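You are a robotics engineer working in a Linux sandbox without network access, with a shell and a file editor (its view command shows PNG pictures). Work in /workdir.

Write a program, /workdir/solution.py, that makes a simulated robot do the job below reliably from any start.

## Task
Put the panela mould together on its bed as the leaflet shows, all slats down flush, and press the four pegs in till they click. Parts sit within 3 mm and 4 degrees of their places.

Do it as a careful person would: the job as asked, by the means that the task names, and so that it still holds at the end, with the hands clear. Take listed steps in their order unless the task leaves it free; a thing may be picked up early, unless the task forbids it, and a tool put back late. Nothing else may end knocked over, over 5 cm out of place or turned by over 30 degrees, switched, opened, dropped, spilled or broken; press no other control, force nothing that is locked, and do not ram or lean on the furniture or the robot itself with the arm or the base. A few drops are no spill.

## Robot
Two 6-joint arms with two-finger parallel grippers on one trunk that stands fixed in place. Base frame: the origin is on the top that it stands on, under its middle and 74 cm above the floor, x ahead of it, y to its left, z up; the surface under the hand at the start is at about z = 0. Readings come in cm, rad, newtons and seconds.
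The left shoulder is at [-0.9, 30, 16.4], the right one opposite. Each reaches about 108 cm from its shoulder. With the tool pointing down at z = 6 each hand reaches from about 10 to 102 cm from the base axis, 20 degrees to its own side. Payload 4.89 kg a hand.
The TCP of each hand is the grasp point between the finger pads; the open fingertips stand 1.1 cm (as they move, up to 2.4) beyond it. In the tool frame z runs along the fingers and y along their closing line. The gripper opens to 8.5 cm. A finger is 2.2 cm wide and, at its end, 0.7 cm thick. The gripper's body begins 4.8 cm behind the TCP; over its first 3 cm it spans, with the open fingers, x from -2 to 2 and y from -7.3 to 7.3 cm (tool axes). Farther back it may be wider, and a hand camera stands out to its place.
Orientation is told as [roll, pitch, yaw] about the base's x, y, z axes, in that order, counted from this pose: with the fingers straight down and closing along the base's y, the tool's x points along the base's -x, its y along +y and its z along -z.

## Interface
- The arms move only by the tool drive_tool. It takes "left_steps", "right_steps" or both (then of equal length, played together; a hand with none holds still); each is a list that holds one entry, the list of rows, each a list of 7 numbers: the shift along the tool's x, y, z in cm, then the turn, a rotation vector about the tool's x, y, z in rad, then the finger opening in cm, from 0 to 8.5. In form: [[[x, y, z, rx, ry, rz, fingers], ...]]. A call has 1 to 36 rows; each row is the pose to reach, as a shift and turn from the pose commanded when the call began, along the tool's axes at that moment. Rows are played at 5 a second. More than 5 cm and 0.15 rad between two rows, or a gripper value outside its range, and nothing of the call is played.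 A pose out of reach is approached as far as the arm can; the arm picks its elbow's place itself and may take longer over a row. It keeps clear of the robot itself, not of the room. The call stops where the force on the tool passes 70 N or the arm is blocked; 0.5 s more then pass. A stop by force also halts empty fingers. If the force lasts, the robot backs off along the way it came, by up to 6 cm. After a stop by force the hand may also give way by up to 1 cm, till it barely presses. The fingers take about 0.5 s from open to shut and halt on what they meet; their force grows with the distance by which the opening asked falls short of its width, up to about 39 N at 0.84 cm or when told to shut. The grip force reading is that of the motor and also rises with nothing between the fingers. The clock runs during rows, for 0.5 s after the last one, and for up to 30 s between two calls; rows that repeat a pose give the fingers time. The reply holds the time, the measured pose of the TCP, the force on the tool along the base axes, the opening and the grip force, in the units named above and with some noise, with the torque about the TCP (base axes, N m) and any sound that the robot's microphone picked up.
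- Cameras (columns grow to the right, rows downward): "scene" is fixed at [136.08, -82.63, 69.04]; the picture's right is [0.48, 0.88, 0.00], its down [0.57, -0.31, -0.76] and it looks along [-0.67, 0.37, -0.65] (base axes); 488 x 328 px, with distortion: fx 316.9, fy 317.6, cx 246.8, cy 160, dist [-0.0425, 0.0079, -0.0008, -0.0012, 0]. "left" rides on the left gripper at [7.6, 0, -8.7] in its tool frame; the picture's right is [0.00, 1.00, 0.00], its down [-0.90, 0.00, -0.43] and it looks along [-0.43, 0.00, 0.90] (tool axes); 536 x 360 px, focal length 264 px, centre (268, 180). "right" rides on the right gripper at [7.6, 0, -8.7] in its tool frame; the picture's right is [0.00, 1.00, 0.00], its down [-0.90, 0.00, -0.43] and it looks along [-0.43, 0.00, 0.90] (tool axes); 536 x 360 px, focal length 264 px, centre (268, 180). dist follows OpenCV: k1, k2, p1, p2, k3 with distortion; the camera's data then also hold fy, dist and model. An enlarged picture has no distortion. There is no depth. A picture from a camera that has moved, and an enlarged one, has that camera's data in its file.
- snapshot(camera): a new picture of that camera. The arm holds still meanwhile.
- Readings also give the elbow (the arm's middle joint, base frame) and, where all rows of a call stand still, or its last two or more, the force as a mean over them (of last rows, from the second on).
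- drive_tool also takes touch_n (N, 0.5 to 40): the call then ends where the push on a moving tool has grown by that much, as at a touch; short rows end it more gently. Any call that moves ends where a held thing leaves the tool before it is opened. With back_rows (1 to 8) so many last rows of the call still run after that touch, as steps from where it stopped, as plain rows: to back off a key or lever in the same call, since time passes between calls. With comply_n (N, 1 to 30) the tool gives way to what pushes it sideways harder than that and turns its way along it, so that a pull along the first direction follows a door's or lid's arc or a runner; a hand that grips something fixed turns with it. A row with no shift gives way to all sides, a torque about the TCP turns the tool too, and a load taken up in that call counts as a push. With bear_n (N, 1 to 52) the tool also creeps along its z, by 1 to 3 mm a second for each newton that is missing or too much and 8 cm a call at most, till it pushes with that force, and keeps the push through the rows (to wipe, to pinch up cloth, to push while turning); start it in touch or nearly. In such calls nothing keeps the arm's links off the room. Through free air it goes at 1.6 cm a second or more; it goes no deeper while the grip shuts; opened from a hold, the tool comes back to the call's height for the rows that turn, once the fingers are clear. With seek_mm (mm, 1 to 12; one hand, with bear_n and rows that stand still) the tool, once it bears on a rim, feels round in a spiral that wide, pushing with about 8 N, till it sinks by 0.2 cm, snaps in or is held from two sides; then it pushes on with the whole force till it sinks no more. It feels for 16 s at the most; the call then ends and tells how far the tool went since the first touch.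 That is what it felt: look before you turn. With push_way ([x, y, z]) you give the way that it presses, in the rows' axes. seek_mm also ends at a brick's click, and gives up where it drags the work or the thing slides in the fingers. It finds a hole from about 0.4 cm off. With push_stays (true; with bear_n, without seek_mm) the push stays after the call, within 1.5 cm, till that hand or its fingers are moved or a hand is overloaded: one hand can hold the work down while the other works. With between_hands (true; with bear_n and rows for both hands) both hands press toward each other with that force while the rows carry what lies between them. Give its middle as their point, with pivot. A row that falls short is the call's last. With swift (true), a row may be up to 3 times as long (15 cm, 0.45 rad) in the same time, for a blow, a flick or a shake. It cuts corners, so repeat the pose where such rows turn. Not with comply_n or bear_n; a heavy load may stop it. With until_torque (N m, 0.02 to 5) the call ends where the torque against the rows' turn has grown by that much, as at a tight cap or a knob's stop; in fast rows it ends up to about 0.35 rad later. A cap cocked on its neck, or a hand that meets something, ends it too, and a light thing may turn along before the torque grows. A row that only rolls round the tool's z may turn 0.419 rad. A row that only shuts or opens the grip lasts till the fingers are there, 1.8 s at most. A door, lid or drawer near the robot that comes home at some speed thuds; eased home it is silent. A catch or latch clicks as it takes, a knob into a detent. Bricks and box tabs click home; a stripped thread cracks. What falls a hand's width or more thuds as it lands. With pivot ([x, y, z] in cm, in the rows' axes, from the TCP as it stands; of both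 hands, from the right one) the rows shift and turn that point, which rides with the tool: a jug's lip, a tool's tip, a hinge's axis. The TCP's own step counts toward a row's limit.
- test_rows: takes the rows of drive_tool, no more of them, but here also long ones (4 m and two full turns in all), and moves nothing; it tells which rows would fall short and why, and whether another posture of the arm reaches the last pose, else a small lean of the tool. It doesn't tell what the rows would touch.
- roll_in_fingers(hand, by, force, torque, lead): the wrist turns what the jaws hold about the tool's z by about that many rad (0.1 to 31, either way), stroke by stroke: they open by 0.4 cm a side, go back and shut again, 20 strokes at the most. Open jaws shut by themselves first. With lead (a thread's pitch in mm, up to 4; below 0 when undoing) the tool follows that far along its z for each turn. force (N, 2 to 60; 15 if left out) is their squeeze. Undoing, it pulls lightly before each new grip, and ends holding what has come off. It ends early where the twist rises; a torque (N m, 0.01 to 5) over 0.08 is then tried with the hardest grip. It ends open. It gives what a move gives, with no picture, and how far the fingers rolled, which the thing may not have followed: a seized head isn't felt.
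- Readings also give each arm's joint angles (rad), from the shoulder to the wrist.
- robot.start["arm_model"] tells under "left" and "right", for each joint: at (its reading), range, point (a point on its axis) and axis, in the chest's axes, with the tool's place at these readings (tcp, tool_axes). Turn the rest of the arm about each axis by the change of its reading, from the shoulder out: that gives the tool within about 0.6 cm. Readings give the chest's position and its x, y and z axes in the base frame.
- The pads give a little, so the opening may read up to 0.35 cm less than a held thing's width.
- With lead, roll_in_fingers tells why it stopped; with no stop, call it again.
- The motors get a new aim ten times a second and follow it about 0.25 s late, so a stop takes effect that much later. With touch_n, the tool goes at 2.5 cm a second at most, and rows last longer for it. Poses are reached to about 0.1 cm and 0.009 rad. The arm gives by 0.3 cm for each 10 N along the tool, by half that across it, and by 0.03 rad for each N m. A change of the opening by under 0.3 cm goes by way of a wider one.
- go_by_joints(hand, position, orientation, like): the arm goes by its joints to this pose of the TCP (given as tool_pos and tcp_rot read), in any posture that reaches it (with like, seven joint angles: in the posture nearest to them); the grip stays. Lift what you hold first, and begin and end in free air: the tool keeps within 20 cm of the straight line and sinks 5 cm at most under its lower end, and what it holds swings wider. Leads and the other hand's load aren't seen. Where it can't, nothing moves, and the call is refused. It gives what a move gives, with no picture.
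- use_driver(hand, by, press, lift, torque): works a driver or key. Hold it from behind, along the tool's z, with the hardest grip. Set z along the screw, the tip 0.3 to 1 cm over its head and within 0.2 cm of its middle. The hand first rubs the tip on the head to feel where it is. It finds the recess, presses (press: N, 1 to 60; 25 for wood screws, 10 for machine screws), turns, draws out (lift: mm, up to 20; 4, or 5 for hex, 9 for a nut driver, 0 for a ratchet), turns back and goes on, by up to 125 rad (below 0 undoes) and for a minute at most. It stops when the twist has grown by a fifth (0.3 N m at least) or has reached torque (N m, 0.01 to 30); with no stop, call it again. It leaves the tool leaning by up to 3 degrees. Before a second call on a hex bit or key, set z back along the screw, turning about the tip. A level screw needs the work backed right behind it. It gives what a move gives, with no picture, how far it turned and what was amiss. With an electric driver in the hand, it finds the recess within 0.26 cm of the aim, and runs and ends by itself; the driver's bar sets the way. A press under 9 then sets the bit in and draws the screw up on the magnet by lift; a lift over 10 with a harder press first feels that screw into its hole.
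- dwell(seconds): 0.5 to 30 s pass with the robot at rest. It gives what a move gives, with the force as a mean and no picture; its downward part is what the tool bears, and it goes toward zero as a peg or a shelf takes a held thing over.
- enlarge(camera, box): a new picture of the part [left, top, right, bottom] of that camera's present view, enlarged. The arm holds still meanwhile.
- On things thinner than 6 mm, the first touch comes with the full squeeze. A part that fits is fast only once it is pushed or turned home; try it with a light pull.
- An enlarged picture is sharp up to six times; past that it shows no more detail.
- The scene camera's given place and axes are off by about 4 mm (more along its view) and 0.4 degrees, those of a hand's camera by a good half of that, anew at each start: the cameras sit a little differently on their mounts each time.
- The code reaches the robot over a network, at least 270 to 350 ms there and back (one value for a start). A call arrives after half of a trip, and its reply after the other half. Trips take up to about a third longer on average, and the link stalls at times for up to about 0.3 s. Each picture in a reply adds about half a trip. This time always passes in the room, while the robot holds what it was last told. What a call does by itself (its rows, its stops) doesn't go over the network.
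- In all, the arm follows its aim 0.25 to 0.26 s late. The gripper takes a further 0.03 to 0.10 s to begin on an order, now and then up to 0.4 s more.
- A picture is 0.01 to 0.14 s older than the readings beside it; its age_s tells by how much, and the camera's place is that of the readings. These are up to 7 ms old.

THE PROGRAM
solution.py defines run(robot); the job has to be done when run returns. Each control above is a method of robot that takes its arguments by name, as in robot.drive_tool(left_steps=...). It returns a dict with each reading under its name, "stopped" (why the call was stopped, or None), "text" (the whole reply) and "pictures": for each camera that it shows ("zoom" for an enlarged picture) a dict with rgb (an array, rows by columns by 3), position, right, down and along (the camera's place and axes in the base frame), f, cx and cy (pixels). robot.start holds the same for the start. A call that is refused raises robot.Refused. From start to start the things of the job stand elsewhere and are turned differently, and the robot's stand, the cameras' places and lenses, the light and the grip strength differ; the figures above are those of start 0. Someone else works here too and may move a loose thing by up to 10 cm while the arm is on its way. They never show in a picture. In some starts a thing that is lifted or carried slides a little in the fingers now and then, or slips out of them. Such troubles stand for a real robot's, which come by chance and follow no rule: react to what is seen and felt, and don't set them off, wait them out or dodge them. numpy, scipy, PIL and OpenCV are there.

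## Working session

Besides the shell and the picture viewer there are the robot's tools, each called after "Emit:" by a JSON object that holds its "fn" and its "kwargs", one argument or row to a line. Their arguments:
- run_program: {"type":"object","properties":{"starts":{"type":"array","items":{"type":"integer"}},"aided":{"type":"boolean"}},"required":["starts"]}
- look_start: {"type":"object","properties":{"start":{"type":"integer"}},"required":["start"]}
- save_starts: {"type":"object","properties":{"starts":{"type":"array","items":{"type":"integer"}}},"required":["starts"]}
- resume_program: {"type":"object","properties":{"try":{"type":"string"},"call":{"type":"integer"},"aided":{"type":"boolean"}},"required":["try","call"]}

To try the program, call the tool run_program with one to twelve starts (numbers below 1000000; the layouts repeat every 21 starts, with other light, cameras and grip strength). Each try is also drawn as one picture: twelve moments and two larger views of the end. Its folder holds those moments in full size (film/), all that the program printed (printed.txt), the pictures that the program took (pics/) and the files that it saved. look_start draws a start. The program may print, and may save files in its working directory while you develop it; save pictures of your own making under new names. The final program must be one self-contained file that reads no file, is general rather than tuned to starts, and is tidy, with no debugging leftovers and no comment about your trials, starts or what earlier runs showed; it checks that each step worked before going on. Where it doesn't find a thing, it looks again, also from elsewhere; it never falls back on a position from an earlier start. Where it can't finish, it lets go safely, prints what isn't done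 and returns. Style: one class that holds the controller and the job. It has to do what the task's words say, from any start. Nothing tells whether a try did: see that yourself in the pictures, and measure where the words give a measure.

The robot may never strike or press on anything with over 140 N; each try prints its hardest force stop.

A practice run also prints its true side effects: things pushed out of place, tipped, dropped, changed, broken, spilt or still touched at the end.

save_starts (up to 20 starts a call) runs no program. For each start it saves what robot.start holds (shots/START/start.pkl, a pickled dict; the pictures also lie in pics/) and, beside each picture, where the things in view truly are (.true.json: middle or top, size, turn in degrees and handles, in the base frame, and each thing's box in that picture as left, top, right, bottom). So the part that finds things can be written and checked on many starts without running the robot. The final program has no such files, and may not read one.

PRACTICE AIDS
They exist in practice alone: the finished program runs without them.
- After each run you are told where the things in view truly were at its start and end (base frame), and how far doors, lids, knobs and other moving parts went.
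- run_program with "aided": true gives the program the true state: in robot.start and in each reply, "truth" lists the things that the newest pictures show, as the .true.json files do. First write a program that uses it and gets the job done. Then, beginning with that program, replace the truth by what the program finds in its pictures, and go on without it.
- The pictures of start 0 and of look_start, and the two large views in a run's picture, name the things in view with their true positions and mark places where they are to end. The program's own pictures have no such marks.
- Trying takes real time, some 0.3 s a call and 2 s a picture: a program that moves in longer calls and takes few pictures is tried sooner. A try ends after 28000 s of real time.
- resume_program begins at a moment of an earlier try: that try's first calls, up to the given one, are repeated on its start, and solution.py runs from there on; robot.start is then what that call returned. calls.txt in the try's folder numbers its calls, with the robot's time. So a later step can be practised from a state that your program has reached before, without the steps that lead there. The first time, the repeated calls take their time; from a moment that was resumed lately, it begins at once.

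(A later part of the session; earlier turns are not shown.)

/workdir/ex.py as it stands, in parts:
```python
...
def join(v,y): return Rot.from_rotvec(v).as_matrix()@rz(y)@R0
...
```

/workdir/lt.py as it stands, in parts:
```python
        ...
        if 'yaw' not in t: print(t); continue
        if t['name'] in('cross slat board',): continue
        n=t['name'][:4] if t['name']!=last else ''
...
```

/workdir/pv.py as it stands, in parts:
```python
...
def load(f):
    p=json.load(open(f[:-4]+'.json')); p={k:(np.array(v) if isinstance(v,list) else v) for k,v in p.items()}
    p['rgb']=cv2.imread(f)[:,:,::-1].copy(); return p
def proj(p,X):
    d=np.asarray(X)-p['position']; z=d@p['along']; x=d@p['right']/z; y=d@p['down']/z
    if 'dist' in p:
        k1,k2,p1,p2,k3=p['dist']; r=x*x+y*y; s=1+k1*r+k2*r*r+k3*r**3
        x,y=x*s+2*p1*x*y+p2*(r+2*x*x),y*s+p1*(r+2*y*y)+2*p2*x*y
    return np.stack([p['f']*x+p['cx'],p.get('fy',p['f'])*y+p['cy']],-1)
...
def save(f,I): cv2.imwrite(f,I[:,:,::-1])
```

View /workdir/v/a.png

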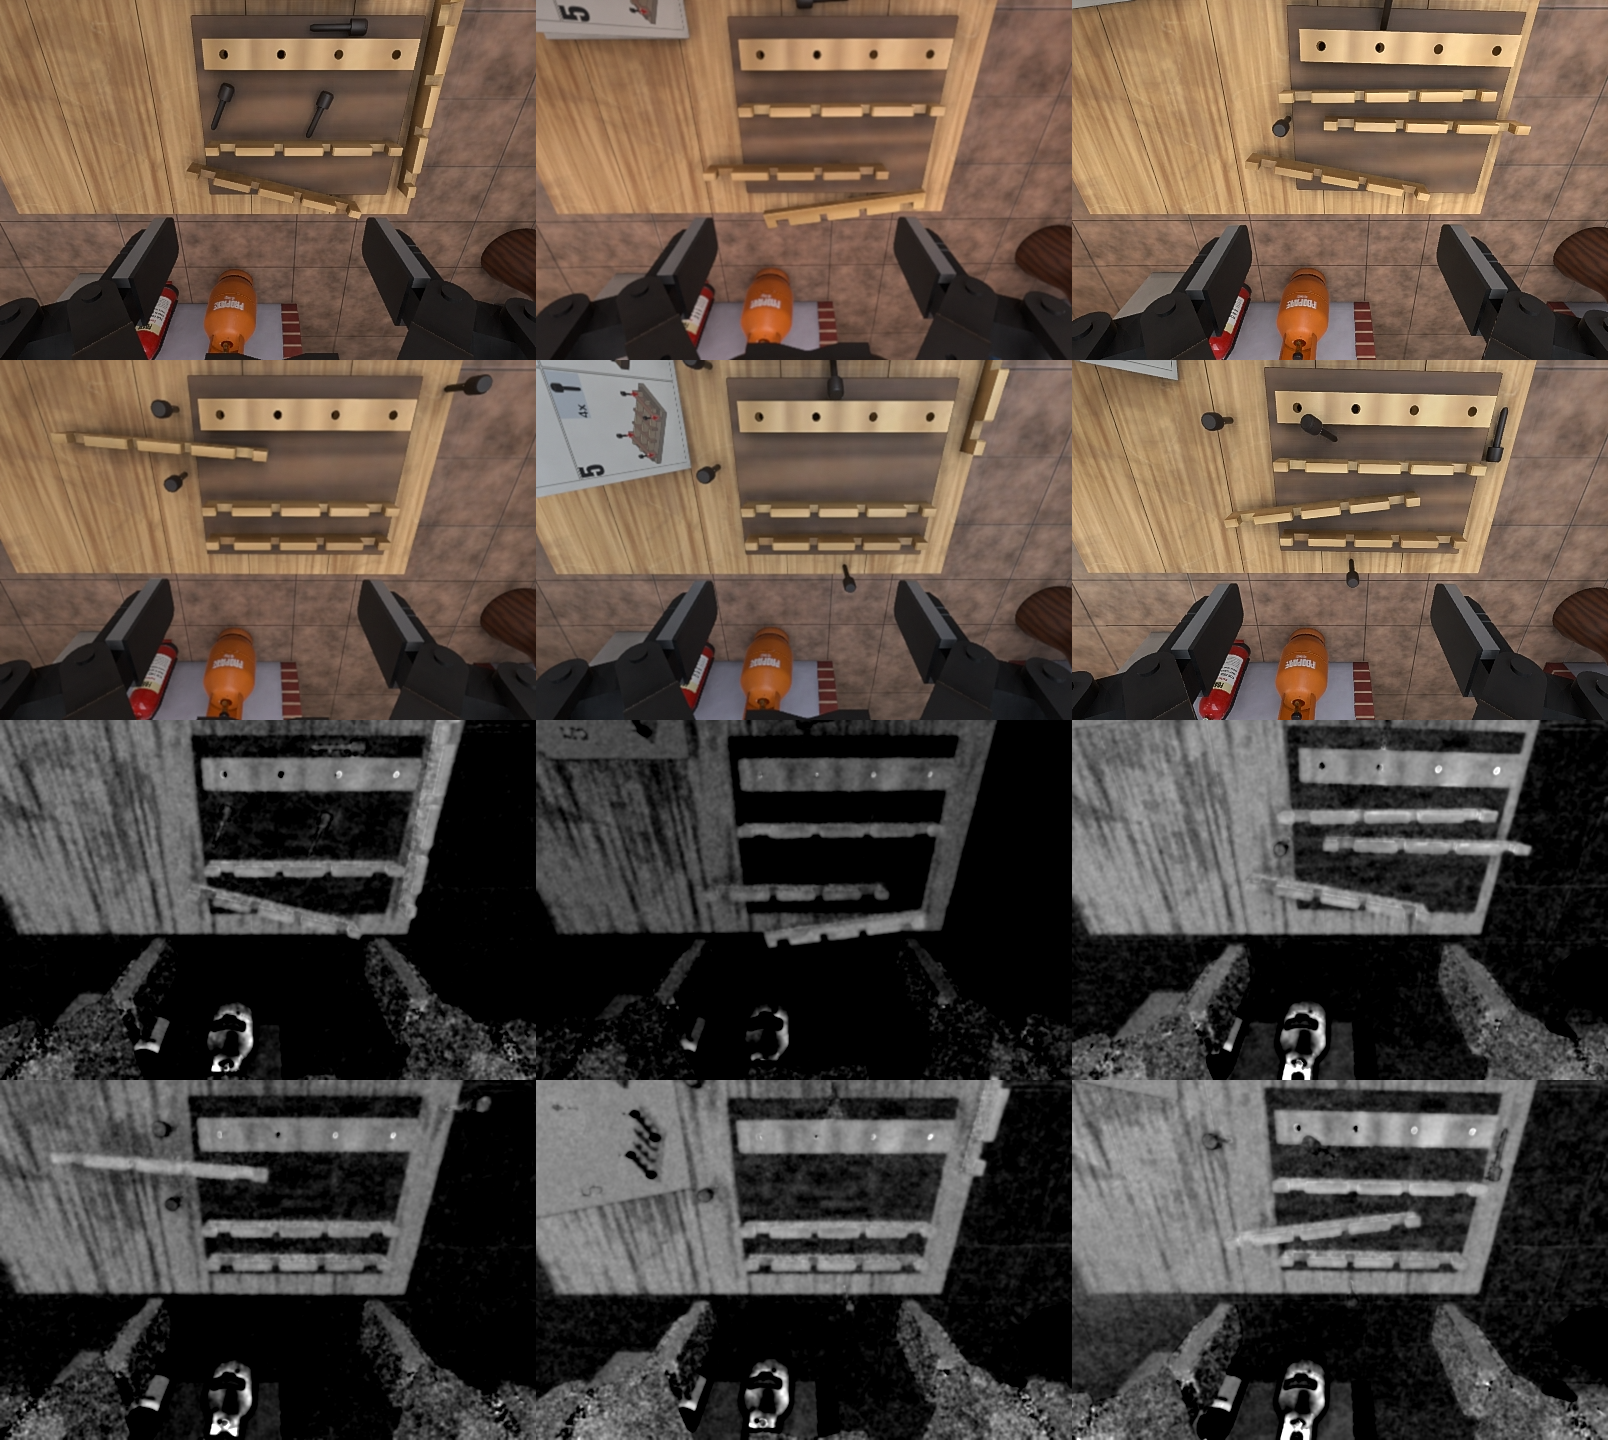

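```bash
mkdir -p /workdir/src; cd /workdir; cat > src/a_geo.py <<'E'
"""Assemble the panela mould: long slats, cross slats, end beams, then the four pegs.

Lengths are in cm and angles in rad. A pose is a 4 x 4 matrix in the base frame. A slat's own
x runs along it and its z points up as it sits in the mould; a peg's origin is the middle of its
head and its z points from the tip to the head.
"""
from itertools import combinations, product
from types import SimpleNamespace as Record

import cv2
import numpy as np
from scipy.spatial.transform import Rotation

# ---------------------------------------------------------------- poses

DEG = np.pi / 180
X, Y, Z = np.eye(3)
DOWN = np.diag([-1.0, 1.0, -1.0])  # the tool's axes at roll = pitch = yaw = 0
CORNERS = np.array(list(product((-1.0, 1.0), repeat=3)))


def norm(v):
    return np.linalg.norm(v, axis=-1)


def unit(v):
    return v / np.maximum(norm(v), 1e-9)[..., None]


def turn(vector):
    """Rotation matrix of a rotation vector."""
    return cv2.Rodrigues(np.asarray(vector, float))[0]


def turn_of(matrix):
    return Rotation.from_matrix(matrix[:3, :3]).as_rotvec()


def turn_onto(a, b):
    """The least rotation that takes the direction a to b."""
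    axis = np.cross(a, b)
    return turn(unit(axis) * np.arctan2(norm(axis), a @ b))


def pose(place=(0, 0, 0), axes=None):
    matrix = np.eye(4)
    matrix[:3, 3] = place
    if axes is not None:
        matrix[:3, :3] = axes
    return matrix


def inverse(matrix):
    return pose(-matrix[:3, :3].T @ matrix[:3, 3], matrix[:3, :3].T)


def carry(matrix, points):
    return np.asarray(points) @ matrix[:3, :3].T + matrix[:3, 3]


def shifted(matrix, by):
    return pose(by) @ matrix


def heading(vector):
    return np.arctan2(vector[1], vector[0])


def wrap(angle):
    return (angle + np.pi) % (2 * np.pi) - np.pi


def spaced(low, high, step):
    """Evenly spaced numbers from low to high, at most step apart."""
    return np.linspace(low, high, int(np.ceil((high - low) / step - 1e-9)) + 1)


# ---------------------------------------------------------------- solids
# A solid is a set of boxes: (their poses, their half sizes).


def box(xs, ys, zs, frame=np.eye(4)):
    low, high = np.sort([xs, ys, zs], axis=1).T
    return (frame @ pose((low + high) / 2))[None], ((high - low) / 2)[None]


def joined(solids):
    solids = [(np.empty((0, 4, 4)), np.empty((0, 3))), *solids]
    return tuple(np.concatenate(column) for column in zip(*solids))


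def moved(matrix, solid):
    return matrix @ solid[0], solid[1]


def within(solid, points):
    """The points in each box's own frame: boxes x points x 3."""
    return (points[None] - solid[0][:, None, :3, 3]) @ solid[0][:, :3, :3]


def distance(solid, points):
    """Signed distance of each point from the solid."""
    if not len(solid[1]):
        return np.full(len(points), 99.0)
    over = np.abs(within(solid, points)) - solid[1][:, None]
    return (norm(np.maximum(over, 0)) + np.minimum(over.max(axis=2), 0)).min(axis=0)


def hidden(solid, points, eye, shrink):
    """Which points the solid hides from the eye."""
    if not len(solid[1]) or not len(points):
        return np.zeros(len(points), bool)
    start = within(solid, points)
    way = within(solid, eye[None]) - start + 1e-9
    half = np.maximum(solid[1][:, None] - shrink, 0.01)
    a, b = (-half - start) / way, (half - start) / way
    enter, leave = np.minimum(a, b).max(axis=2), np.maximum(a, b).min(axis=2)
    return ((enter < leave) & (leave > 0) & (enter < 1)).any(axis=0)


def skin(solid, step):
    """Points on the faces of the boxes, and the faces' normals."""
    points, normals = [], []
    for frame, half in zip(*solid):
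        grid = np.array(list(product(*[spaced(-h, h, step) for h in half])))
        outside = np.sign(grid) * (np.abs(grid) > half - 1e-6)
        keep = outside.any(axis=1)
        points.append(carry(frame, grid[keep]))
        normals.append(unit(outside[keep]) @ frame[:3, :3].T)
    return np.concatenate(points), np.concatenate(normals)
E
cat > src/b_shapes.py <<'E'


# ---------------------------------------------------------------- the things of the job
# An outline is an array of edge samples: place, direction and the normals of the two faces.

SLAT_HEIGHT = 3.6
PLAY = 0.15  # a notch is this much wider than what it takes
BEVEL = 0.2
BED_TOP = 3.2
LONG_AT = (-6.2, 0.0, 6.2)  # across the bed
CROSS_AT = (-3.5, 3.5)  # along the bed
BEAM_AT = (-11.0, 11.0)
HOLE_AT = (-9.1, 9.1)  # along a beam
HOLE_RADIUS = 0.55
HEAD_RADIUS, HEAD_HALF, SHAFT_RADIUS, PEG_TIP = 1.0, 1.0, 0.45, 6.0
BOARD_TOP = 1.0
RACK_AT, RACK_TOP = 9.0, 4.6
RACK_HOLES = (-9.75, -3.25, 3.25, 9.75)


def edge(a, b, first, second, step):
    count = max(1, round(norm(b - a) / step))
    share = (np.arange(count)[:, None] + 0.5) / count
    rest = np.broadcast_to([unit(b - a), first, second], (count, 3, 3))
    return np.concatenate([(a + share * (b - a))[:, None], rest], axis=1)


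def prism(profile, ys, frame=np.eye(4), step=0.4):
    """Outline of an anticlockwise (x, z) profile drawn out along y."""
    corners = np.array([(x, 0.0, z) for x, z in profile])
    onward = np.roll(corners, -1, axis=0)
    normals = unit(np.cross(Y, onward - corners))
    edges = []
    for i, (a, b) in enumerate(zip(corners, onward)):
        edges.append(edge(a + ys[0] * Y, a + ys[1] * Y, normals[i - 1], normals[i], step))
        if norm(b - a) > 2 * BEVEL:
            edges += [edge(a + y * Y, b + y * Y, normals[i], side, step) for y, side in zip(ys, (-Y, Y))]
    outline = np.concatenate(edges) @ frame[:3, :3].T
    outline[:, 0] += frame[:3, 3]
    return outline


def block(xs, ys, zs, frame=np.eye(4), step=0.4):
    return prism([(xs[0], zs[0]), (xs[1], zs[0]), (xs[1], zs[1]), (xs[0], zs[1])], ys, frame, step)


def ring(centre, radius, normal=Z, count=12):
    angles = np.arange(count) * 2 * np.pi / count
    out = np.stack([np.cos(angles), np.sin(angles), 0 * angles], axis=1)
    face = np.broadcast_to(normal, out.shape)
    return np.stack([centre + radius * out, np.cross(Z, out), face, face], axis=1)


def shape(colour, outline, solid, patches, rests, **more):
    """patches: points on the faces with their normals. rests: the ways it can lie, each as
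    (axes, height of the origin over the support, points on long edges that run along x)."""
    return Record(colour=colour, outline=outline, solid=solid, patches=patches, rests=rests,
                  skin=skin(solid, 0.7)[0], **more)


def slat_shape(colour, length, thickness, notches, notches_up, holes=()):
    x, y, z = length / 2, thickness / 2, SLAT_HEIGHT / 2
    frame = np.eye(4) if notches_up else pose(axes=turn(np.pi * X))
    profile, stops = [(-x, -z), (x, -z), (x, z)], [x]
    for middle, takes in sorted(notches, reverse=True):
        a, b = middle + (takes + PLAY) / 2, middle - (takes + PLAY) / 2
        profile += [(a + BEVEL, z), (a, z - BEVEL), (a, 0), (b, 0), (b, z - BEVEL), (b - BEVEL, z)]
        stops += [a, b]
    teeth = list(zip(stops[::2], stops[1::2] + [-x]))
    outline = [prism(profile + [(-x, z)], (-y, y), frame)]
    outline += [ring((at, 0, side * z), HOLE_RADIUS, side * Z) for at in holes for side in (-1, 1)]
    solid = joined([box((-x, x), (-y, y), (-z, 0), frame)] + [box(t, (-y, y), (0, z), frame) for t in teeth])
    patches = []
    for at in spaced(0.7 - x, x - 0.7, 1.2):
        for side in (1, -1) if any(b + 0.4 < at < a - 0.4 for a, b in teeth) else (-1,):
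            patches += [[(at, way * y, side * z / 2), way * Y] for way in (-1, 1)]
            if all(abs(at - hole) > 0.9 for hole in holes):
                patches.append([(at, 0, side * z), side * Z])
    long_edges = CORNERS[:4] * (0, y, z)
    rests = [(turn(quarter * np.pi / 2 * X), y if quarter % 2 else z, long_edges) for quarter in range(4)]
    return shape(colour, np.concatenate(outline), solid, np.array(patches) @ frame[:3, :3].T, rests,
                 half=np.array([x, y, z]))


def flat_patches(xs, ys, z, frame=np.eye(4)):
    return np.array([[carry(frame, (x, y, z)), frame[:3, 2]] for x in xs for y in ys])


def bed_shape():
    x, y, top = 15.5, 11.2, BED_TOP + 1.2
    outline = [block((-x, x), (-y, y), (0, BED_TOP), step=0.7)]
    solid = [box((-x, x), (-y, y), (0, BED_TOP))]
    outline += [ring((a, b, BED_TOP), HOLE_RADIUS, count=20) for a in BEAM_AT for b in HOLE_AT]
    for end in (0, np.pi):
        frame = pose(axes=turn(end * Z))
        bar = [(14.1, BED_TOP), (x, BED_TOP), (x, top), (14.4, top), (14.1, top - 0.3)]
        outline.append(prism(bar, (-8.5, 8.5), frame, 0.6))
        solid.append(box((14.1, x), (-8.5, 8.5), (BED_TOP, top), frame))
        frame = frame @ pose(axes=turn(-np.pi / 2 * Z))
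        for a, b in ((-8.5, -6.875), (-5.525, -0.675), (0.675, 5.525), (6.875, 8.5)):
            tooth = [(a, BED_TOP), (b, BED_TOP), (b, top - 0.3), (b - 0.3, top), (a + 0.3, top), (a, top - 0.3)]
            outline.append(prism(tooth, (12.6, 14.1), frame, 0.5))
            solid.append(box((a, b), (12.6, 14.1), (BED_TOP, top), frame))
    patches = flat_patches((-14, -7, 0, 7, 14), (-10, 10), BED_TOP)
    rests = [(np.eye(3), 0.0, np.array([(0, -y, BED_TOP), (0, y, BED_TOP)]))]
    return shape("grey", np.concatenate(outline), joined(solid), patches, rests, half=np.array([x, y, top]))


def board_shape(rack):
    """A board that slats are laid out on; one of the two carries the rack for the pegs."""
    x, y = 15.0, 13.0
    outline, solid = [block((-x, x), (-y, y), (0, BOARD_TOP), step=0.8)], [box((-x, x), (-y, y), (0, BOARD_TOP))]
    patches = flat_patches((-14, -7, 0, 7, 14), (-12, -4, 4, 12), BOARD_TOP)
    edges = np.array([(0, -y, BOARD_TOP), (0, y, BOARD_TOP)])
    if rack:
        sizes = (-13, 13), (RACK_AT - 2, RACK_AT + 2), (BOARD_TOP, RACK_TOP)
        outline += [block(*sizes, step=0.6)] + [ring((at, RACK_AT, RACK_TOP), 0.6) for at in RACK_HOLES]
        solid.append(box(*sizes))
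        patches = flat_patches((-12, -6.5, 0, 6.5, 12), (RACK_AT - 1, RACK_AT + 1), RACK_TOP)
        edges = np.array([(0, RACK_AT - 2, RACK_TOP), (0, RACK_AT + 2, RACK_TOP)])
    rests = [(turn(end * Z), 0.0, edges) for end in ((0, np.pi) if rack else (0,))]
    return shape("pale" if rack else "grey", np.concatenate(outline), joined(solid), patches, rests,
                 half=np.array([x, y, RACK_TOP]))


def leaflet_shape():
    """A sheet that leans back from its lower edge, on a foot."""
    x, length, depth = 21.0, 30.0, 19.3
    sheet = pose((0, 0, 0.1), turn(62 * DEG * X))
    outline = block((-x, x), (0, length), (-0.2, 0), sheet, 1.0)
    steps = [box((-x, x), (0.53 * h, depth), (0, h)) for h in (4.0, 10.0, 16.0)]
    solid = joined([box((-x, x), (0, length), (-0.3, 0), sheet), box((-x, x), (0, depth), (0, 0.3))] + steps)
    patches = flat_patches((-20, -10, 0, 10, 20), (1, 13.5, 25.5), 0, sheet)
    edges = carry(sheet, [(0, 0, 0), (0, length, 0)])
    rests = [(turn(end * Z), 0.0, edges) for end in (0, np.pi)]
    return shape("white", outline, solid, patches, rests, half=np.array([x, depth, length]))


def peg_shape():
    """A peg's outline depends on where it is seen from; see peg_outline."""
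    sizes = (HEAD_RADIUS * 0.85, (-HEAD_HALF, HEAD_HALF)), (SHAFT_RADIUS * 0.85, (-PEG_TIP, -HEAD_HALF))
    solid = joined([box((-r, r), (-r, r), zs, pose(axes=turn(angle * Z)))
                    for r, zs in sizes for angle in (0, np.pi / 4)])
    axis = np.array([[(0, 0, z), (0, 0, 0)] for z in (0.5, 0, -0.5, -1.5, -2.3, -3.1, -3.9, -4.7, -5.4)])
    return shape("black", None, solid, axis, [], half=np.array([1, 1, PEG_TIP]))


def peg_outline(eye):
    """The silhouette of a peg as seen from eye, in the peg's frame."""
    toward = unit(eye * (1, 1, 0) + 1e-6)
    edges = []
    for radius, zs in ((HEAD_RADIUS, (-HEAD_HALF, HEAD_HALF - 0.3)), (SHAFT_RADIUS, (0.7 - PEG_TIP, -HEAD_HALF))):
        near = min(radius / max(norm(eye[:2]), 1e-6), 1)
        for side in (-1, 1):
            out = radius * (near * toward + side * np.sqrt(1 - near ** 2) * np.cross(Z, toward))
            edges.append(edge(out + zs[0] * Z, out + zs[1] * Z, unit(eye), unit(eye), 0.22))
    for radius, z, below, above in ((0.7, HEAD_HALF, 45, 90), (HEAD_RADIUS, HEAD_HALF - 0.3, 0, 45),
                                    (HEAD_RADIUS, -HEAD_HALF, -90, 0), (0.25, -PEG_TIP, -90, -16)):
        rim = ring((0, 0, z), radius, count=24)
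        out = np.cross(rim[:, 1], Z)
        facing = [((np.cos(a * DEG) * out + np.sin(a * DEG) * Z) * (eye - rim[:, 0])).sum(axis=1) > 0
                  for a in (below, above)]
        rim[:, 2:] = unit(eye)
        edges.append(rim[facing[0] != facing[1]])
    return np.concatenate(edges)


LONG_NOTCHES = [(at, 1.2) for at in CROSS_AT] + [(at, 2.2) for at in BEAM_AT]
CROSS_NOTCHES = [(at, 1.2) for at in LONG_AT]
SHAPES = {
    "bed": bed_shape(),
    "rack": board_shape(True),
    "board": board_shape(False),
    "leaflet": leaflet_shape(),
    "long slat": slat_shape("pale", 28.0, 1.2, LONG_NOTCHES, True),
    "cross slat": slat_shape("red", 17.0, 1.2, CROSS_NOTCHES, False),
    "end beam": slat_shape("red", 21.0, 2.2, CROSS_NOTCHES, False, HOLE_AT),
    "peg": peg_shape(),
}
PARTS = {"long slat": 3, "cross slat": 2, "end beam": 2, "peg": 4}  # in the leaflet's order
FIXTURES = ("bed", "rack", "board", "leaflet")


def solid_of(things):
    return joined([moved(thing.pose, SHAPES[thing.kind].solid) for thing in things])


# ---------------------------------------------------------------- the hand

CAMERA = pose((7.6, 0, -8.7), np.array([Y, unit(np.array([-0.9029, 0, -0.4298])),
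                                        unit(np.array([-0.4298, 0, 0.9029]))]).T)
WIDEST = 8.5


def fingertip(opening):
    """How far the fingertips stand beyond the TCP."""
    return -3.37 + np.sqrt(5.77 ** 2 - (opening / 2 - 0.6) ** 2)


def link(a, b, half_x, radius):
    """A box along the line between two (y, z) points of the tool frame."""
    a, b = np.array([0, *a]), np.array([0, *b])
    way = unit(b - a)
    frame = pose(a, np.array([X, way, np.cross(X, way)]).T)
    return box((-half_x, half_x), (-radius, norm(b - a) + radius), (-radius, radius), frame)


def fingers(opening):
    y, tip = opening / 2, fingertip(opening)
    knee = (5.6 + 0.11 * opening, -6.2 - 0.28 * opening)
    finger = joined([box((-1.1, 1.1), (y, y + 0.7), (tip - 3.75, tip)),
                     box((-0.75, 0.75), (y + 0.7, y + 1.35), (tip - 4, tip - 0.6)),
                     link((y + 0.7, tip - 4.45), (y + 2.6, tip - 5.05), 1.4, 0.55),
                     link((y + 2.6, tip - 5.05), knee, 1.5, 0.6),
                     link((y + 0.7, tip - 4.5), (1.3, -7.7), 1.95, 0.6)])
    return joined([finger, moved(pose(axes=turn(np.pi * Z)), finger), box((-1.6, 1.6), (-2.6, 2.6), (-8, -4.8))])


BODY = joined([box((-2, 2), (-4.3, 4.3), (-10, -6.5)), box((-5.6, -3), (-1.8, 1.8), (-12, -8.3)),
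               box((-1.6, 1.6), (-1.5, 1.5), (-2.8, 0.1), CAMERA), box((3.5, 7), (-0.6, 0.6), (-12.8, -10.3))])
E
cat > src/c_see.py <<'E'


# ---------------------------------------------------------------- pictures


def make_view(picture, camera, mount=np.eye(4), opening=None, tool=None):
    """Prepare a picture for measuring. mount corrects the camera's given pose."""
    rgb, f = picture["rgb"], picture["f"]
    centre = np.array([picture["cx"], picture["cy"]]) - 0.5
    if np.any(picture.get("dist", 0)):
        lens = np.array([[f, 0, centre[0]], [0, picture.get("fy", f), centre[1]], [0, 0, 1]])
        plain = np.array([[f, 0, centre[0]], [0, f, centre[1]], [0, 0, 1]])
        rgb = cv2.undistort(rgb, lens, np.array(picture["dist"], float), None, plain)
    axes = Rotation.from_matrix(np.array([picture["right"], picture["down"], picture["along"]]).T).as_matrix()
    given = pose(picture["position"], axes)
    view = Record(camera=camera, given=given, pose=given @ mount, f=f, centre=centre, rgb=rgb,
                  size=np.array(rgb.shape[1::-1]), clear=np.ones(rgb.shape[:2], np.uint8), maps={})
    smooth = cv2.GaussianBlur(rgb.astype(np.float32), (0, 0), 0.7)
    dx, dy = (cv2.Scharr(smooth, cv2.CV_32F, *order) / 32 for order in ((1, 0), (0, 1)))
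    level = cv2.blur(smooth.mean(axis=2), (7, 7)) + 25
    view.slopes = np.dstack([(dx * dx).mean(axis=2), (dx * dy).mean(axis=2), (dy * dy).mean(axis=2), level])
    if opening is not None:
        tool = given @ inverse(CAMERA) if tool is None else tool
        for frame, half in zip(*moved(tool, fingers(opening))):
            corners = project(view, carry(frame, CORNERS * (half + 0.12)))
            cv2.fillConvexPoly(view.clear, cv2.convexHull(np.clip(corners, -9e3, 9e3).astype(np.int32)), 0)
    return view


def project(view, points):
    local = (points - view.pose[:3, 3]) @ view.pose[:3, :3]
    return view.f * local[..., :2] / np.maximum(local[..., 2:], 1e-3) + view.centre


def rays(view, pixels):
    local = np.concatenate([(pixels - view.centre) / view.f, np.ones_like(pixels[..., :1])], axis=-1)
    return local @ view.pose[:3, :3].T


def lookup(image, pixels):
    """The image's values at the nearest pixels, 0 outside it."""
    u, v = np.rint(np.clip(pixels[..., 0], -1, 9e3)).astype(int), np.rint(np.clip(pixels[..., 1], -1, 9e3)).astype(int)
    inside = (u >= 0) & (v >= 0) & (u < image.shape[1]) & (v < image.shape[0])
    return image[v * inside, u * inside] * inside


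def in_sight(view, pixels, border=3):
    return (lookup(view.clear, pixels) > 0) & ((pixels > border) & (pixels < view.size - 1 - border)).all(axis=-1)


def seen_edges(view, kind, place, others):
    """The samples of a thing's outline that the view should show: places and directions."""
    eye = carry(inverse(place), view.pose[:3, 3])
    outline = peg_outline(eye) if kind == "peg" else SHAPES[kind].outline
    facing = (outline[:, 2:] * unit(eye - outline[:, :1])).sum(axis=2).max(axis=1) > 0.05
    outline = outline[facing & (norm(np.cross(outline[:, 1], unit(eye - outline[:, 0]))) > 0.3)]
    outline = outline[in_sight(view, project(view, carry(place, outline[:, 0])))]
    outline = outline[~hidden(SHAPES[kind].solid, outline[:, 0], eye, 0.11 if kind == "peg" else 0.16)]
    outline = outline[~hidden(others, carry(place, outline[:, 0]), view.pose[:3, 3], 0.02)]
    return outline[:, :2]


def match_edges(view, place, samples, reach):
    """Search across each sample for the picture's edge. Returns the samples' places, the pixels
    they move per cm, the offsets found in pixels, and how clear each edge is (0 to 1)."""
    points = carry(place, samples[:, 0])
    pixels = project(view, points)
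    along = unit(project(view, points + 0.02 * samples[:, 1] @ place[:3, :3].T) - pixels)
    across = along[:, ::-1] * (1, -1)
    steps = np.arange(-reach - 1, reach + 1.1, 0.5)
    grid = (pixels[:, None] + steps[:, None] * across[:, None]).astype(np.float32)
    xx, xy, yy, level = np.moveaxis(cv2.remap(view.slopes, grid, None, cv2.INTER_CUBIC), 2, 0)
    a, b = across[:, :1], across[:, 1:]
    energy = a * a * xx + 2 * a * b * xy + b * b * yy
    slope = np.sqrt(np.maximum(energy, 0))
    contrast = np.sqrt(np.maximum(energy - 3 * (xx + yy - energy), 0)) / np.maximum(level, 25)
    peak = (slope[:, 1:-1] >= slope[:, :-2]) & (slope[:, 1:-1] > slope[:, 2:])
    clearness = peak * (contrast ** 2 / (contrast ** 2 + 0.025 ** 2))[:, 1:-1]
    best = (clearness * np.exp(-0.7 * (steps[1:-1] / reach) ** 2)).argmax(axis=1)
    row = np.arange(len(best))
    before, top, after = (slope[row, best + k] for k in range(3))
    offset = steps[best + 1] + np.clip(0.25 * (after - before) / np.maximum(2 * top - before - after, 1e-6), -0.3, 0.3)
    local = (points - view.pose[:3, 3]) @ view.pose[:3, :3]
    inward = -(across * local[:, :2]).sum(axis=1, keepdims=True) / local[:, 2:]
    gain = view.f / local[:, 2:] * np.hstack([across, inward]) @ view.pose[:3, :3].T
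    return points, gain, offset, clearness[row, best]


def nudged(place, change):
    return pose(place[:3, 3] + change[:3], turn(change[3:]) @ place[:3, :3])


def robust(offset, clearness, reach):
    return clearness / (1 + (offset / (0.3 * reach)) ** 2) ** 2


FLAT = np.array([3, 3, 1e-3, 1e-4, 1e-4, 0.3])  # how far a fit may move what stands on the bench
LOOSE = np.array([1.5, 1.5, 1.5, 0.25, 0.25, 0.25])


def fit(kind, place, views, others=joined([]), reaches=(6, 4, 2.5, 1.5), spread=None):
    """Move a thing's pose till its outline lies on the edges in the views.

    spread (6 numbers, or their covariance) tells how far it is likely to be from where it starts."""
    spread = (FLAT if kind in FIXTURES else LOOSE) if spread is None else spread
    prior = np.diag(spread ** -2.0) if spread.ndim == 1 else np.linalg.inv(spread)
    first = place
    for reach in reaches:
        samples = [(view, seen_edges(view, kind, place, others)) for view in views]
        for _ in range(2):
            away = np.concatenate([place[:3, 3] - first[:3, 3], turn_of(place @ inverse(first))])
            normal, pull = prior.copy(), -prior @ away
            for view, seen in samples:
                if len(seen) > 3:
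                    points, gain, offset, clearness = match_edges(view, place, seen, reach)
                    rows = np.hstack([gain, np.cross(points - place[:3, 3], gain)])
                    weight = robust(offset, clearness, reach) / reach ** 2
                    normal += rows.T @ (rows * weight[:, None])
                    pull += rows.T @ (offset * weight)
            place = nudged(place, np.linalg.solve(normal, pull))
    return place


def calibrate(things, views, mount, spread=(0.3, 0.006)):
    """Fit how a camera sits on its mount, along with the poses of things that several views show."""
    count = 6 * len(things)
    prior = np.concatenate([FLAT if t.kind in FIXTURES else LOOSE for t in things] + [np.repeat(spread, 3)]) ** -2.0
    for reach in (7, 5, 4, 3, 3, 2, 2, 1.5, 1.5, 1.5):
        normal, pull = np.diag(prior), np.zeros(count + 6)
        pull[count:] = -prior[count:] * np.concatenate([mount[:3, 3], turn_of(mount)])
        for (i, thing), view in product(enumerate(things), views):
            seen = seen_edges(view, thing.kind, thing.pose, solid_of(t for t in things if t is not thing))
            if len(seen) > 3:
                points, gain, offset, clearness = match_edges(view, thing.pose, seen, reach)
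                rows = np.zeros((len(seen), count + 6))
                rows[:, 6 * i:6 * i + 6] = np.hstack([gain, np.cross(points - thing.pose[:3, 3], gain)])
                rows[:, count:count + 3] = -gain @ view.given[:3, :3]
                rows[:, count + 3:] = -np.cross(points - view.pose[:3, 3], gain) @ view.given[:3, :3]
                weight = robust(offset, clearness, reach)
                normal += rows.T @ (rows * weight[:, None])
                pull += rows.T @ (offset * weight)
        change = np.linalg.solve(normal, pull)
        for i, thing in enumerate(things):
            thing.pose = nudged(thing.pose, change[6 * i:6 * i + 6])
        mount = nudged(mount, change[count:])
        for view in views:
            view.pose = view.given @ mount
    return mount
E
cat > dev.py <<'E'
import json,glob,os,time,sys
for _f in sorted(glob.glob('/workdir/src/[a-e]_*.py')): exec(compile(open(_f).read(),_f,'exec'))
np.set_printoptions(precision=3,suppress=True,linewidth=160)
from pv import load,save,ortho
def pic(v): return dict(position=v.pose[:3,3],right=v.pose[:3,0],down=v.pose[:3,1],along=v.pose[:3,2],f=v.f,cx=v.centre[0]+.5,cy=v.centre[1]+.5,rgb=v.rgb)
def views_of(d,pat='*[te].png',opening=8.5):
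    return [make_view(load(f),'right',opening=opening) for f in sorted(glob.glob(f'{d}/pics/{pat}')) if not os.path.basename(f).startswith('000')]
NAMES={'panela mould bed':'bed','long slat board':'rack','cross slat board':'board','mould leaflet':'leaflet','locking peg':'peg'}
def truth(s): 
    T=json.load(open(f'/workdir/data/{s}/truth.json'))
    for t in T: t['kind']=NAMES.get(t['name'],t['name'])
    return [t for t in T if 'yaw' in t]
def fixture(t):
    c=np.array(t['centre'])*(1,1,0); y=t['yaw']*DEG
    if t['kind']=='bed': return pose(c,turn(y*Z))
    if t['kind']=='leaflet': return pose(c,turn(y*Z))@pose((0,-9.65,0))
    return pose(c,turn((y-np.pi/2)*Z))
def draw(v,things,k=2,col=(0,255,0)):
    I=cv2.resize(v.rgb,None,fx=k,fy=k,interpolation=cv2.INTER_CUBIC)
    c,_=cv2.findContours(cv2.resize(v.clear,None,fx=k,fy=k),0,1); cv2.drawContours(I,c,-1,(0,0,255))
    for t in things:
        s=seen_edges(v,t.kind,t.pose,solid_of(o for o in things if o is not t))
        for p in project(v,carry(t.pose,s[:,0])):
            cv2.circle(I,tuple(np.rint(((p+.5)*k-.5)*16).astype(int)),12,getattr(t,'col',col),-1,cv2.LINE_AA,4)
    return I
def grid(L,nc):
    h=max(i.shape[0] for i in L);w=max(i.shape[1] for i in L);W=np.zeros((h*((len(L)+nc-1)//nc),w*nc,3),np.uint8)
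    for k,i in enumerate(L): W[(k//nc)*h:(k//nc)*h+i.shape[0],(k%nc)*w:(k%nc)*w+i.shape[1]]=i
    return W
E
python3 - <<'E'
from dev import *
V=views_of('runs/005_start4','*zoom.png')[:9]
bed=Record(kind='bed',pose=pose((60.7,-39.5,0),turn(136*DEG*Z)))
V+=views_of('runs/005_start4','*right.png')[:7]
m=calibrate([bed],V,np.eye(4)); print(m[:3,3],turn_of(m)/DEG,bed.pose[:3,3],heading(bed.pose[:,0])/DEG)
save('v/a.png',grid([draw(V[i],[bed],1.5) for i in(1,4,6,8)],2))
E
```

```text
[0.122 0.015 0.121] [ 0.083 -0.282  0.214] [ 60.77  -39.422  -0.   ] 136.20730852206805
```

View /workdir/v/a.png

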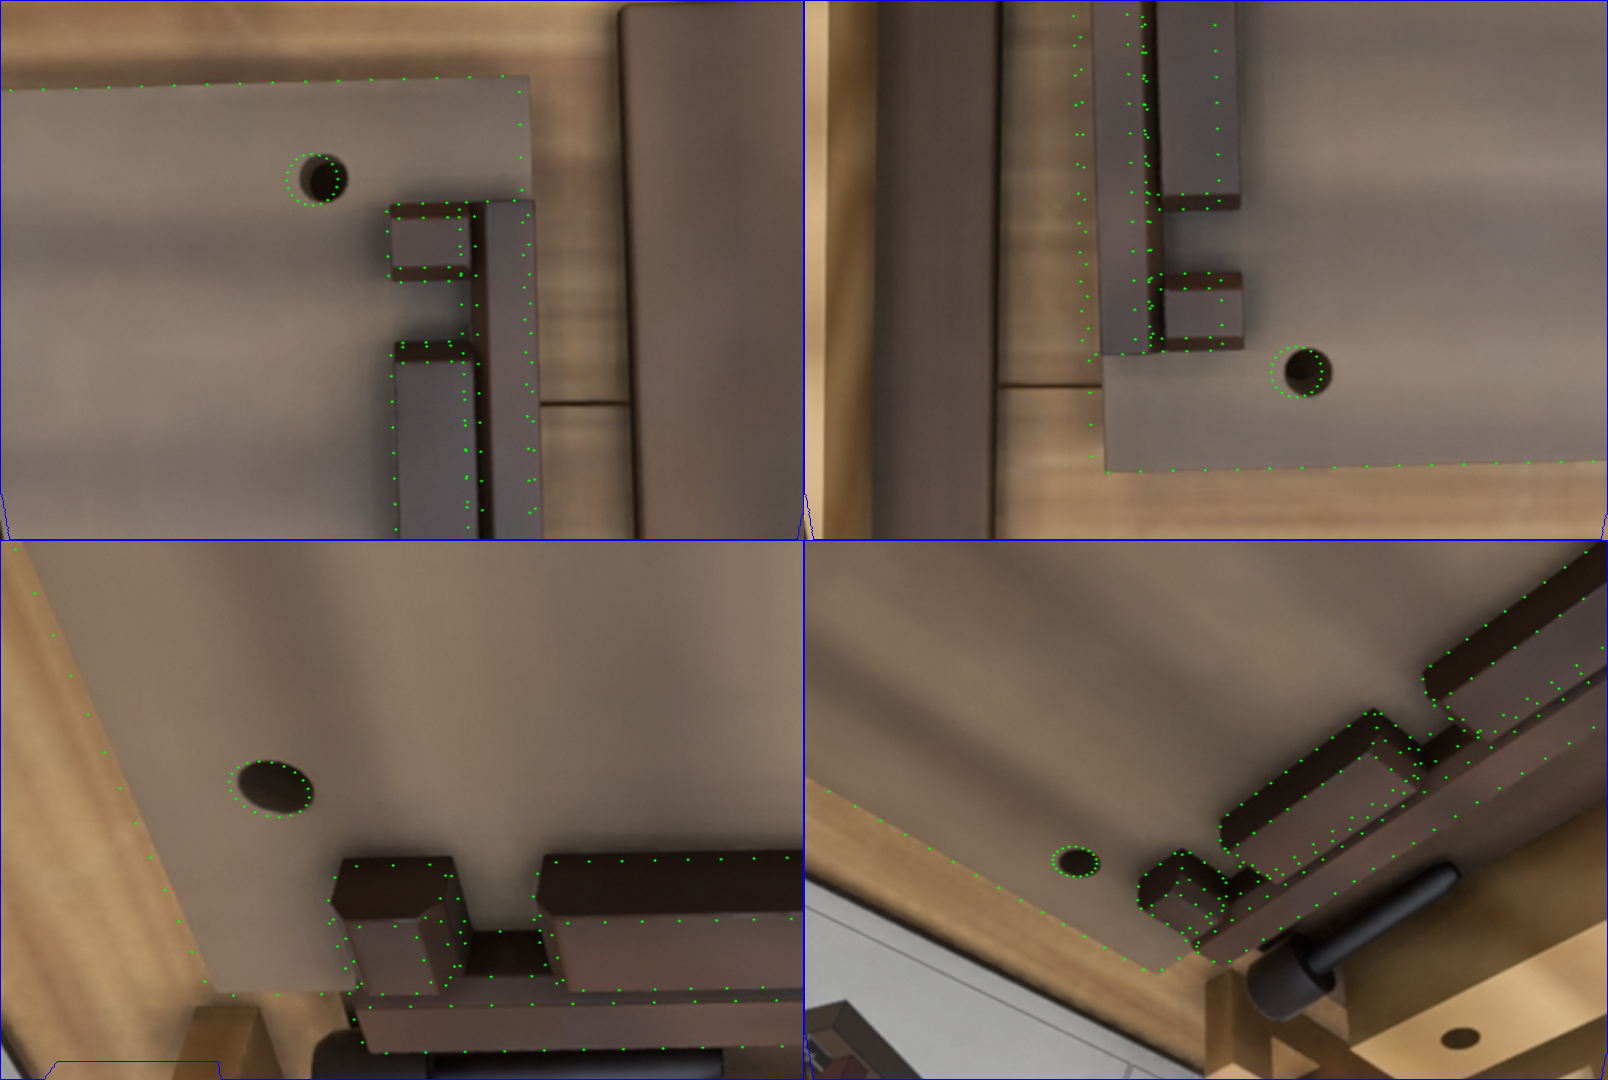

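```bash
cd /workdir; python3 - <<'E'
s=open('src/c_see.py').read()
s=s.replace('''def match_edges(view, place, samples, reach):
    """Search across each sample for the picture's edge. Returns the samples' places, the pixels
    they move per cm, the offsets found in pixels, and how clear each edge is (0 to 1)."""
    points = carry(place, samples[:, 0])
''','''def match_edges(view, place, samples, reach):
    """Search up to reach across each sample for the picture's edge. Returns the samples' places,
    the pixels they move per cm, the offsets found in pixels, and a weight for each."""
    points = carry(place, samples[:, 0])
    reach = float(np.clip(round(reach * view.f / norm(points - view.pose[:3, 3]).mean()), 1.5, 20))
''').replace('''    return points, gain, offset, clearness[row, best]
''','''    return points, gain, offset, clearness[row, best] / (1 + (offset / (0.45 * reach)) ** 2) ** 2, reach
''').replace('''def robust(offset, clearness, reach):
    return clearness / (1 + (offset / (0.3 * reach)) ** 2) ** 2


''','').replace('reaches=(6, 4, 2.5, 1.5)','reaches=(0.8, 0.5, 0.25, 0.1)').replace('(7, 5, 4, 3, 3, 2, 2, 1.5, 1.5, 1.5)','(0.7, 0.7, 0.5, 0.5, 0.3, 0.3, 0.2, 0.2, 0.1, 0.1, 0.1)')
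s=s.replace('points, gain, offset, clearness = match','points, gain, offset, weight, span = match').replace('weight = robust(offset, clearness, reach) / reach ** 2','weight = weight / span ** 2').replace('weight = robust(offset, clearness, reach)\n','weight = weight / span ** 2\n')
open('src/c_see.py','w').write(s)
E
python3 - <<'E'
from dev import *
V=views_of('runs/005_start4','*zoom.png')[:9]
bed=Record(kind='bed',pose=pose((60.7,-39.5,0),turn(136*DEG*Z)))
V+=views_of('runs/005_start4','*right.png')[:7]
m=calibrate([bed],V,np.eye(4)); print(m[:3,3],turn_of(m)/DEG,bed.pose[:3,3],heading(bed.pose[:,0])/DEG)
save('v/a.png',grid([draw(V[i],[bed],1.5) for i in(1,4,6,8)],2))
E
```

```text
[-0.138 -0.073  0.013] [ 0.025 -0.07   0.169] [ 60.656 -39.395  -0.   ] 136.3071338293278
```

View /workdir/v/a.png

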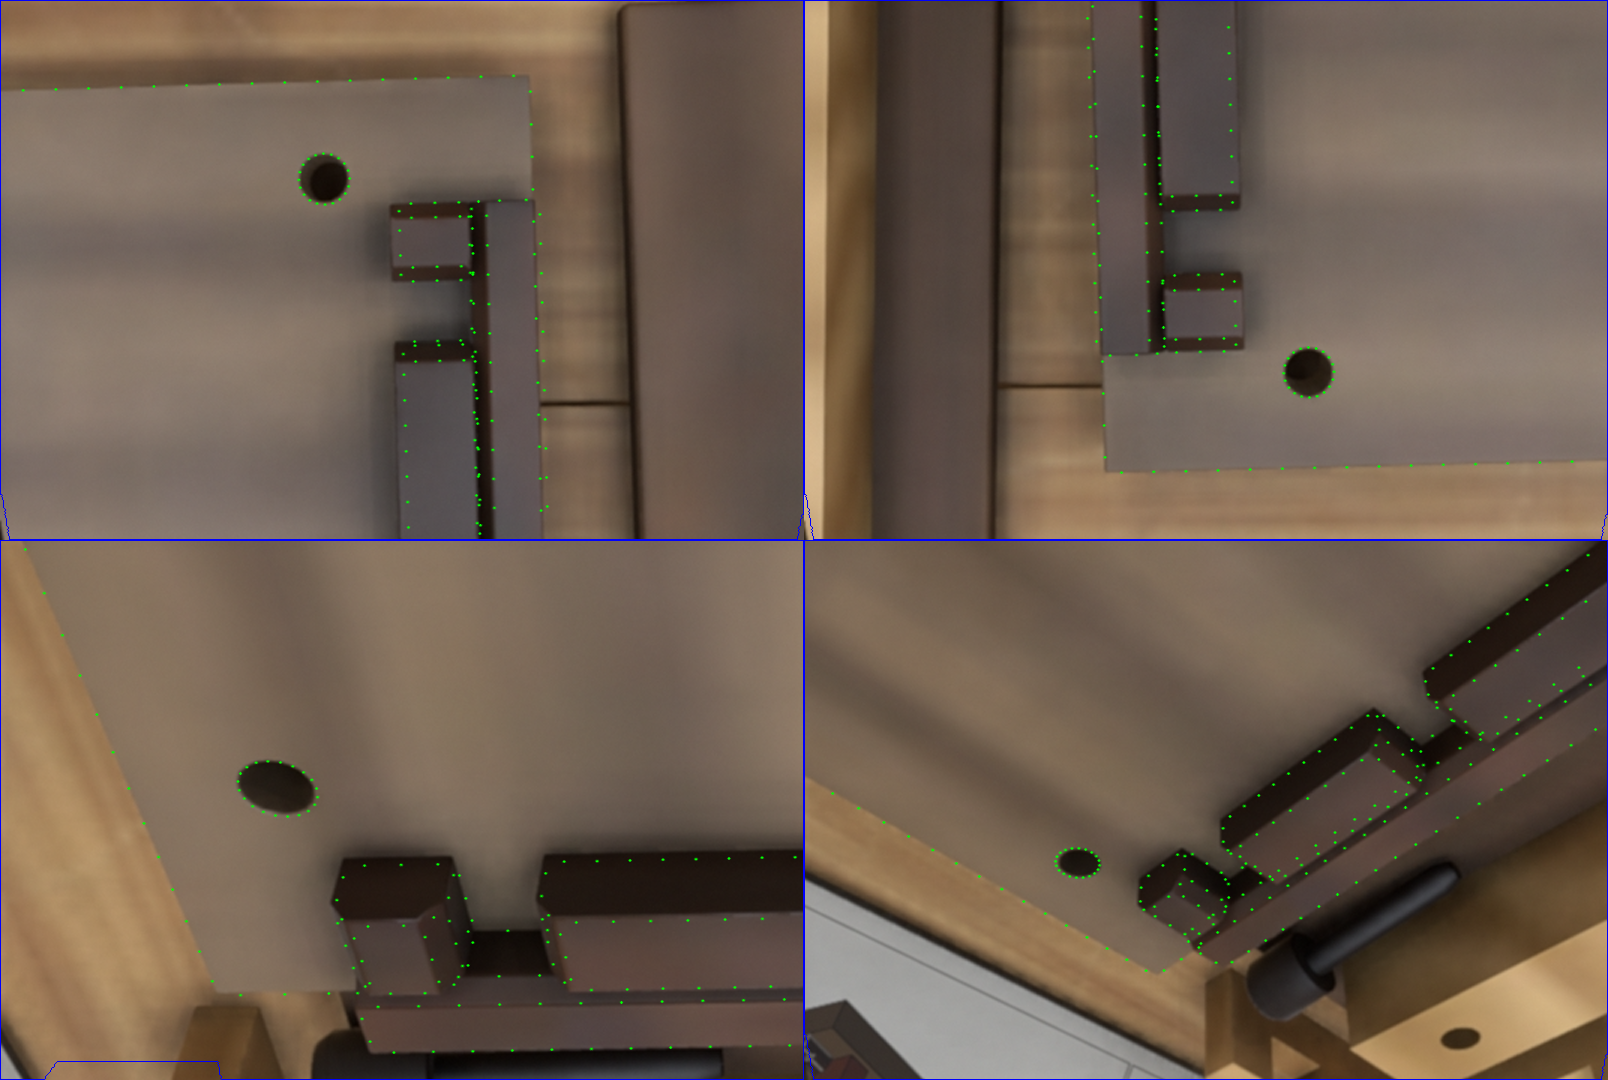

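```bash
cd /workdir; cat > dims.py <<'E'
from dev import *
def offsets(items,reach=0.22,fold=(1,1,0)):
    G={}
    for t,V,others in items:
      for v in V:
        s=seen_edges(v,t.kind,t.pose,others)
        if len(s)<4: continue
        pts,gain,off,w,span=match_edges(v,t.pose,s,reach)
        g=gain@t.pose[:3,:3]
        for (p,d),gi,o,wi in zip(s,g,off,w):
            ax=np.abs(d).argmax()
            if abs(d[ax])<.999: continue
            sg=np.where(np.array(fold)*(p<0),-1,1); q=p*sg; q[ax]=np.nan
            G.setdefault((ax,tuple(np.round(np.nan_to_num(q),2))),[]).append([*(gi*sg),o,wi])
    for k in sorted(G):
        A=np.array(G[k]);w=A[:,4]
        if w.sum()<6: continue
        N=A[:,:3].T@(A[:,:3]*w[:,None])+np.eye(3)*20; x=np.linalg.solve(N,A[:,:3].T@(A[:,3]*w)); sd=np.sqrt(np.diag(np.linalg.inv(N)))
        print('xyz'[k[0]],' '.join('   -   ' if i==k[0] else '%.2f%+.2f(%.0f)'%(k[1][i],x[i],sd[i]*100) for i in range(3)),'n%d'%w.sum())
if __name__=='__main__':
    it=[]
    for d,c,y in(('runs/005_start4',(60.7,-39.5,0),136),('runs/005_start11',(62.3,-39.7,0),-42)):
        V=views_of(d,'*zoom.png')[:9]
        bed=Record(kind='bed',pose=pose(c,turn(y*DEG*Z)))
        m=calibrate([bed],V+views_of(d,'*right.png')[:7],np.eye(4)); print(m[:3,3],turn_of(m)/DEG,bed.pose[:3,3],heading(bed.pose[:,0])/DEG)
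        it.append((bed,V,joined([])))
    offsets(it)
E
python3 dims.py
```

```text
[-0.138 -0.073  0.013] [ 0.025 -0.07   0.169] [ 60.656 -39.395  -0.   ] 136.3071338293278
[-0.088 -0.127 -0.287] [-0.256  0.173 -0.083] [ 62.333 -39.596  -0.   ] -41.976713181208495
x    -    0.67-0.02(1) 4.10-0.00(3) n13
x    -    0.68+0.02(4) 3.20-0.06(9) n7
x    -    0.68-0.03(2) 4.10+0.03(5) n13
x    -    0.97+0.01(1) 4.40+0.07(3) n19
x    -    0.98-0.01(1) 4.40+0.06(3) n20
x    -    5.22-0.01(1) 4.40+0.12(3) n26
x    -    5.23-0.00(1) 4.40+0.07(2) n26
x    -    5.52+0.03(1) 4.10+0.01(4) n17
x    -    5.53+0.01(2) 3.20-0.05(6) n6
x    -    5.53+0.03(1) 4.10-0.02(2) n22
x    -    6.87-0.03(3) 3.20+0.13(10) n13
x    -    6.87-0.02(1) 4.10+0.10(3) n19
x    -    6.88+0.01(2) 3.20+0.00(6) n15
x    -    6.88-0.01(1) 4.10-0.02(2) n22
x    -    7.17+0.02(1) 4.40+0.12(4) n22
x    -    7.18+0.01(1) 4.40+0.06(2) n28
x    -    8.20-0.03(1) 4.40+0.07(2) n50
x    -    8.50+0.01(1) 4.10-0.02(2) n55
x    -    8.50+0.01(1) 4.40+0.05(2) n29
x    -    8.55+0.05(1) 3.20-0.02(4) n13
x    -    9.65-0.00(1) 3.20-0.05(3) n18
x    -    11.20-0.01(9) 0.00+0.00(20) n9
x    -    11.20+0.01(0) 3.20-0.03(1) n230
y 10.45+0.03(1)    -    3.20-0.04(2) n12
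y 11.55-0.01(1)    -    3.20-0.07(2) n15
y 12.60-0.05(4)    -    3.20-0.10(4) n20
y 12.60-0.13(1)    -    4.40+0.01(1) n44
y 14.10+0.01(1)    -    3.20+0.00(2) n32
y 14.10-0.02(0)    -    4.10+0.00(1) n111
y 14.10-0.00(0)    -    4.40+0.00(0) n188
y 14.40+0.00(0)    -    4.40+0.03(0) n246
y 15.50-0.21(4)    -    0.00-0.24(5) n54
y 15.50+0.01(0)    -    3.20-0.02(0) n216
y 15.50-0.03(0)    -    4.40+0.02(0) n192
z 12.60-0.07(4) 0.67-0.00(2)    -    n12
z 12.60+0.02(18) 0.68-0.00(2)    -    n9
z 12.60-0.03(3) 6.87+0.02(1)    -    n7
z 12.60-0.08(4) 6.88+0.00(1)    -    n6
z 12.60-0.05(6) 8.50+0.04(3)    -    n10
z 15.50-0.01(2) 8.50+0.01(1)    -    n10
z 15.50+0.07(3) 11.20+0.03(2)    -    n6
```

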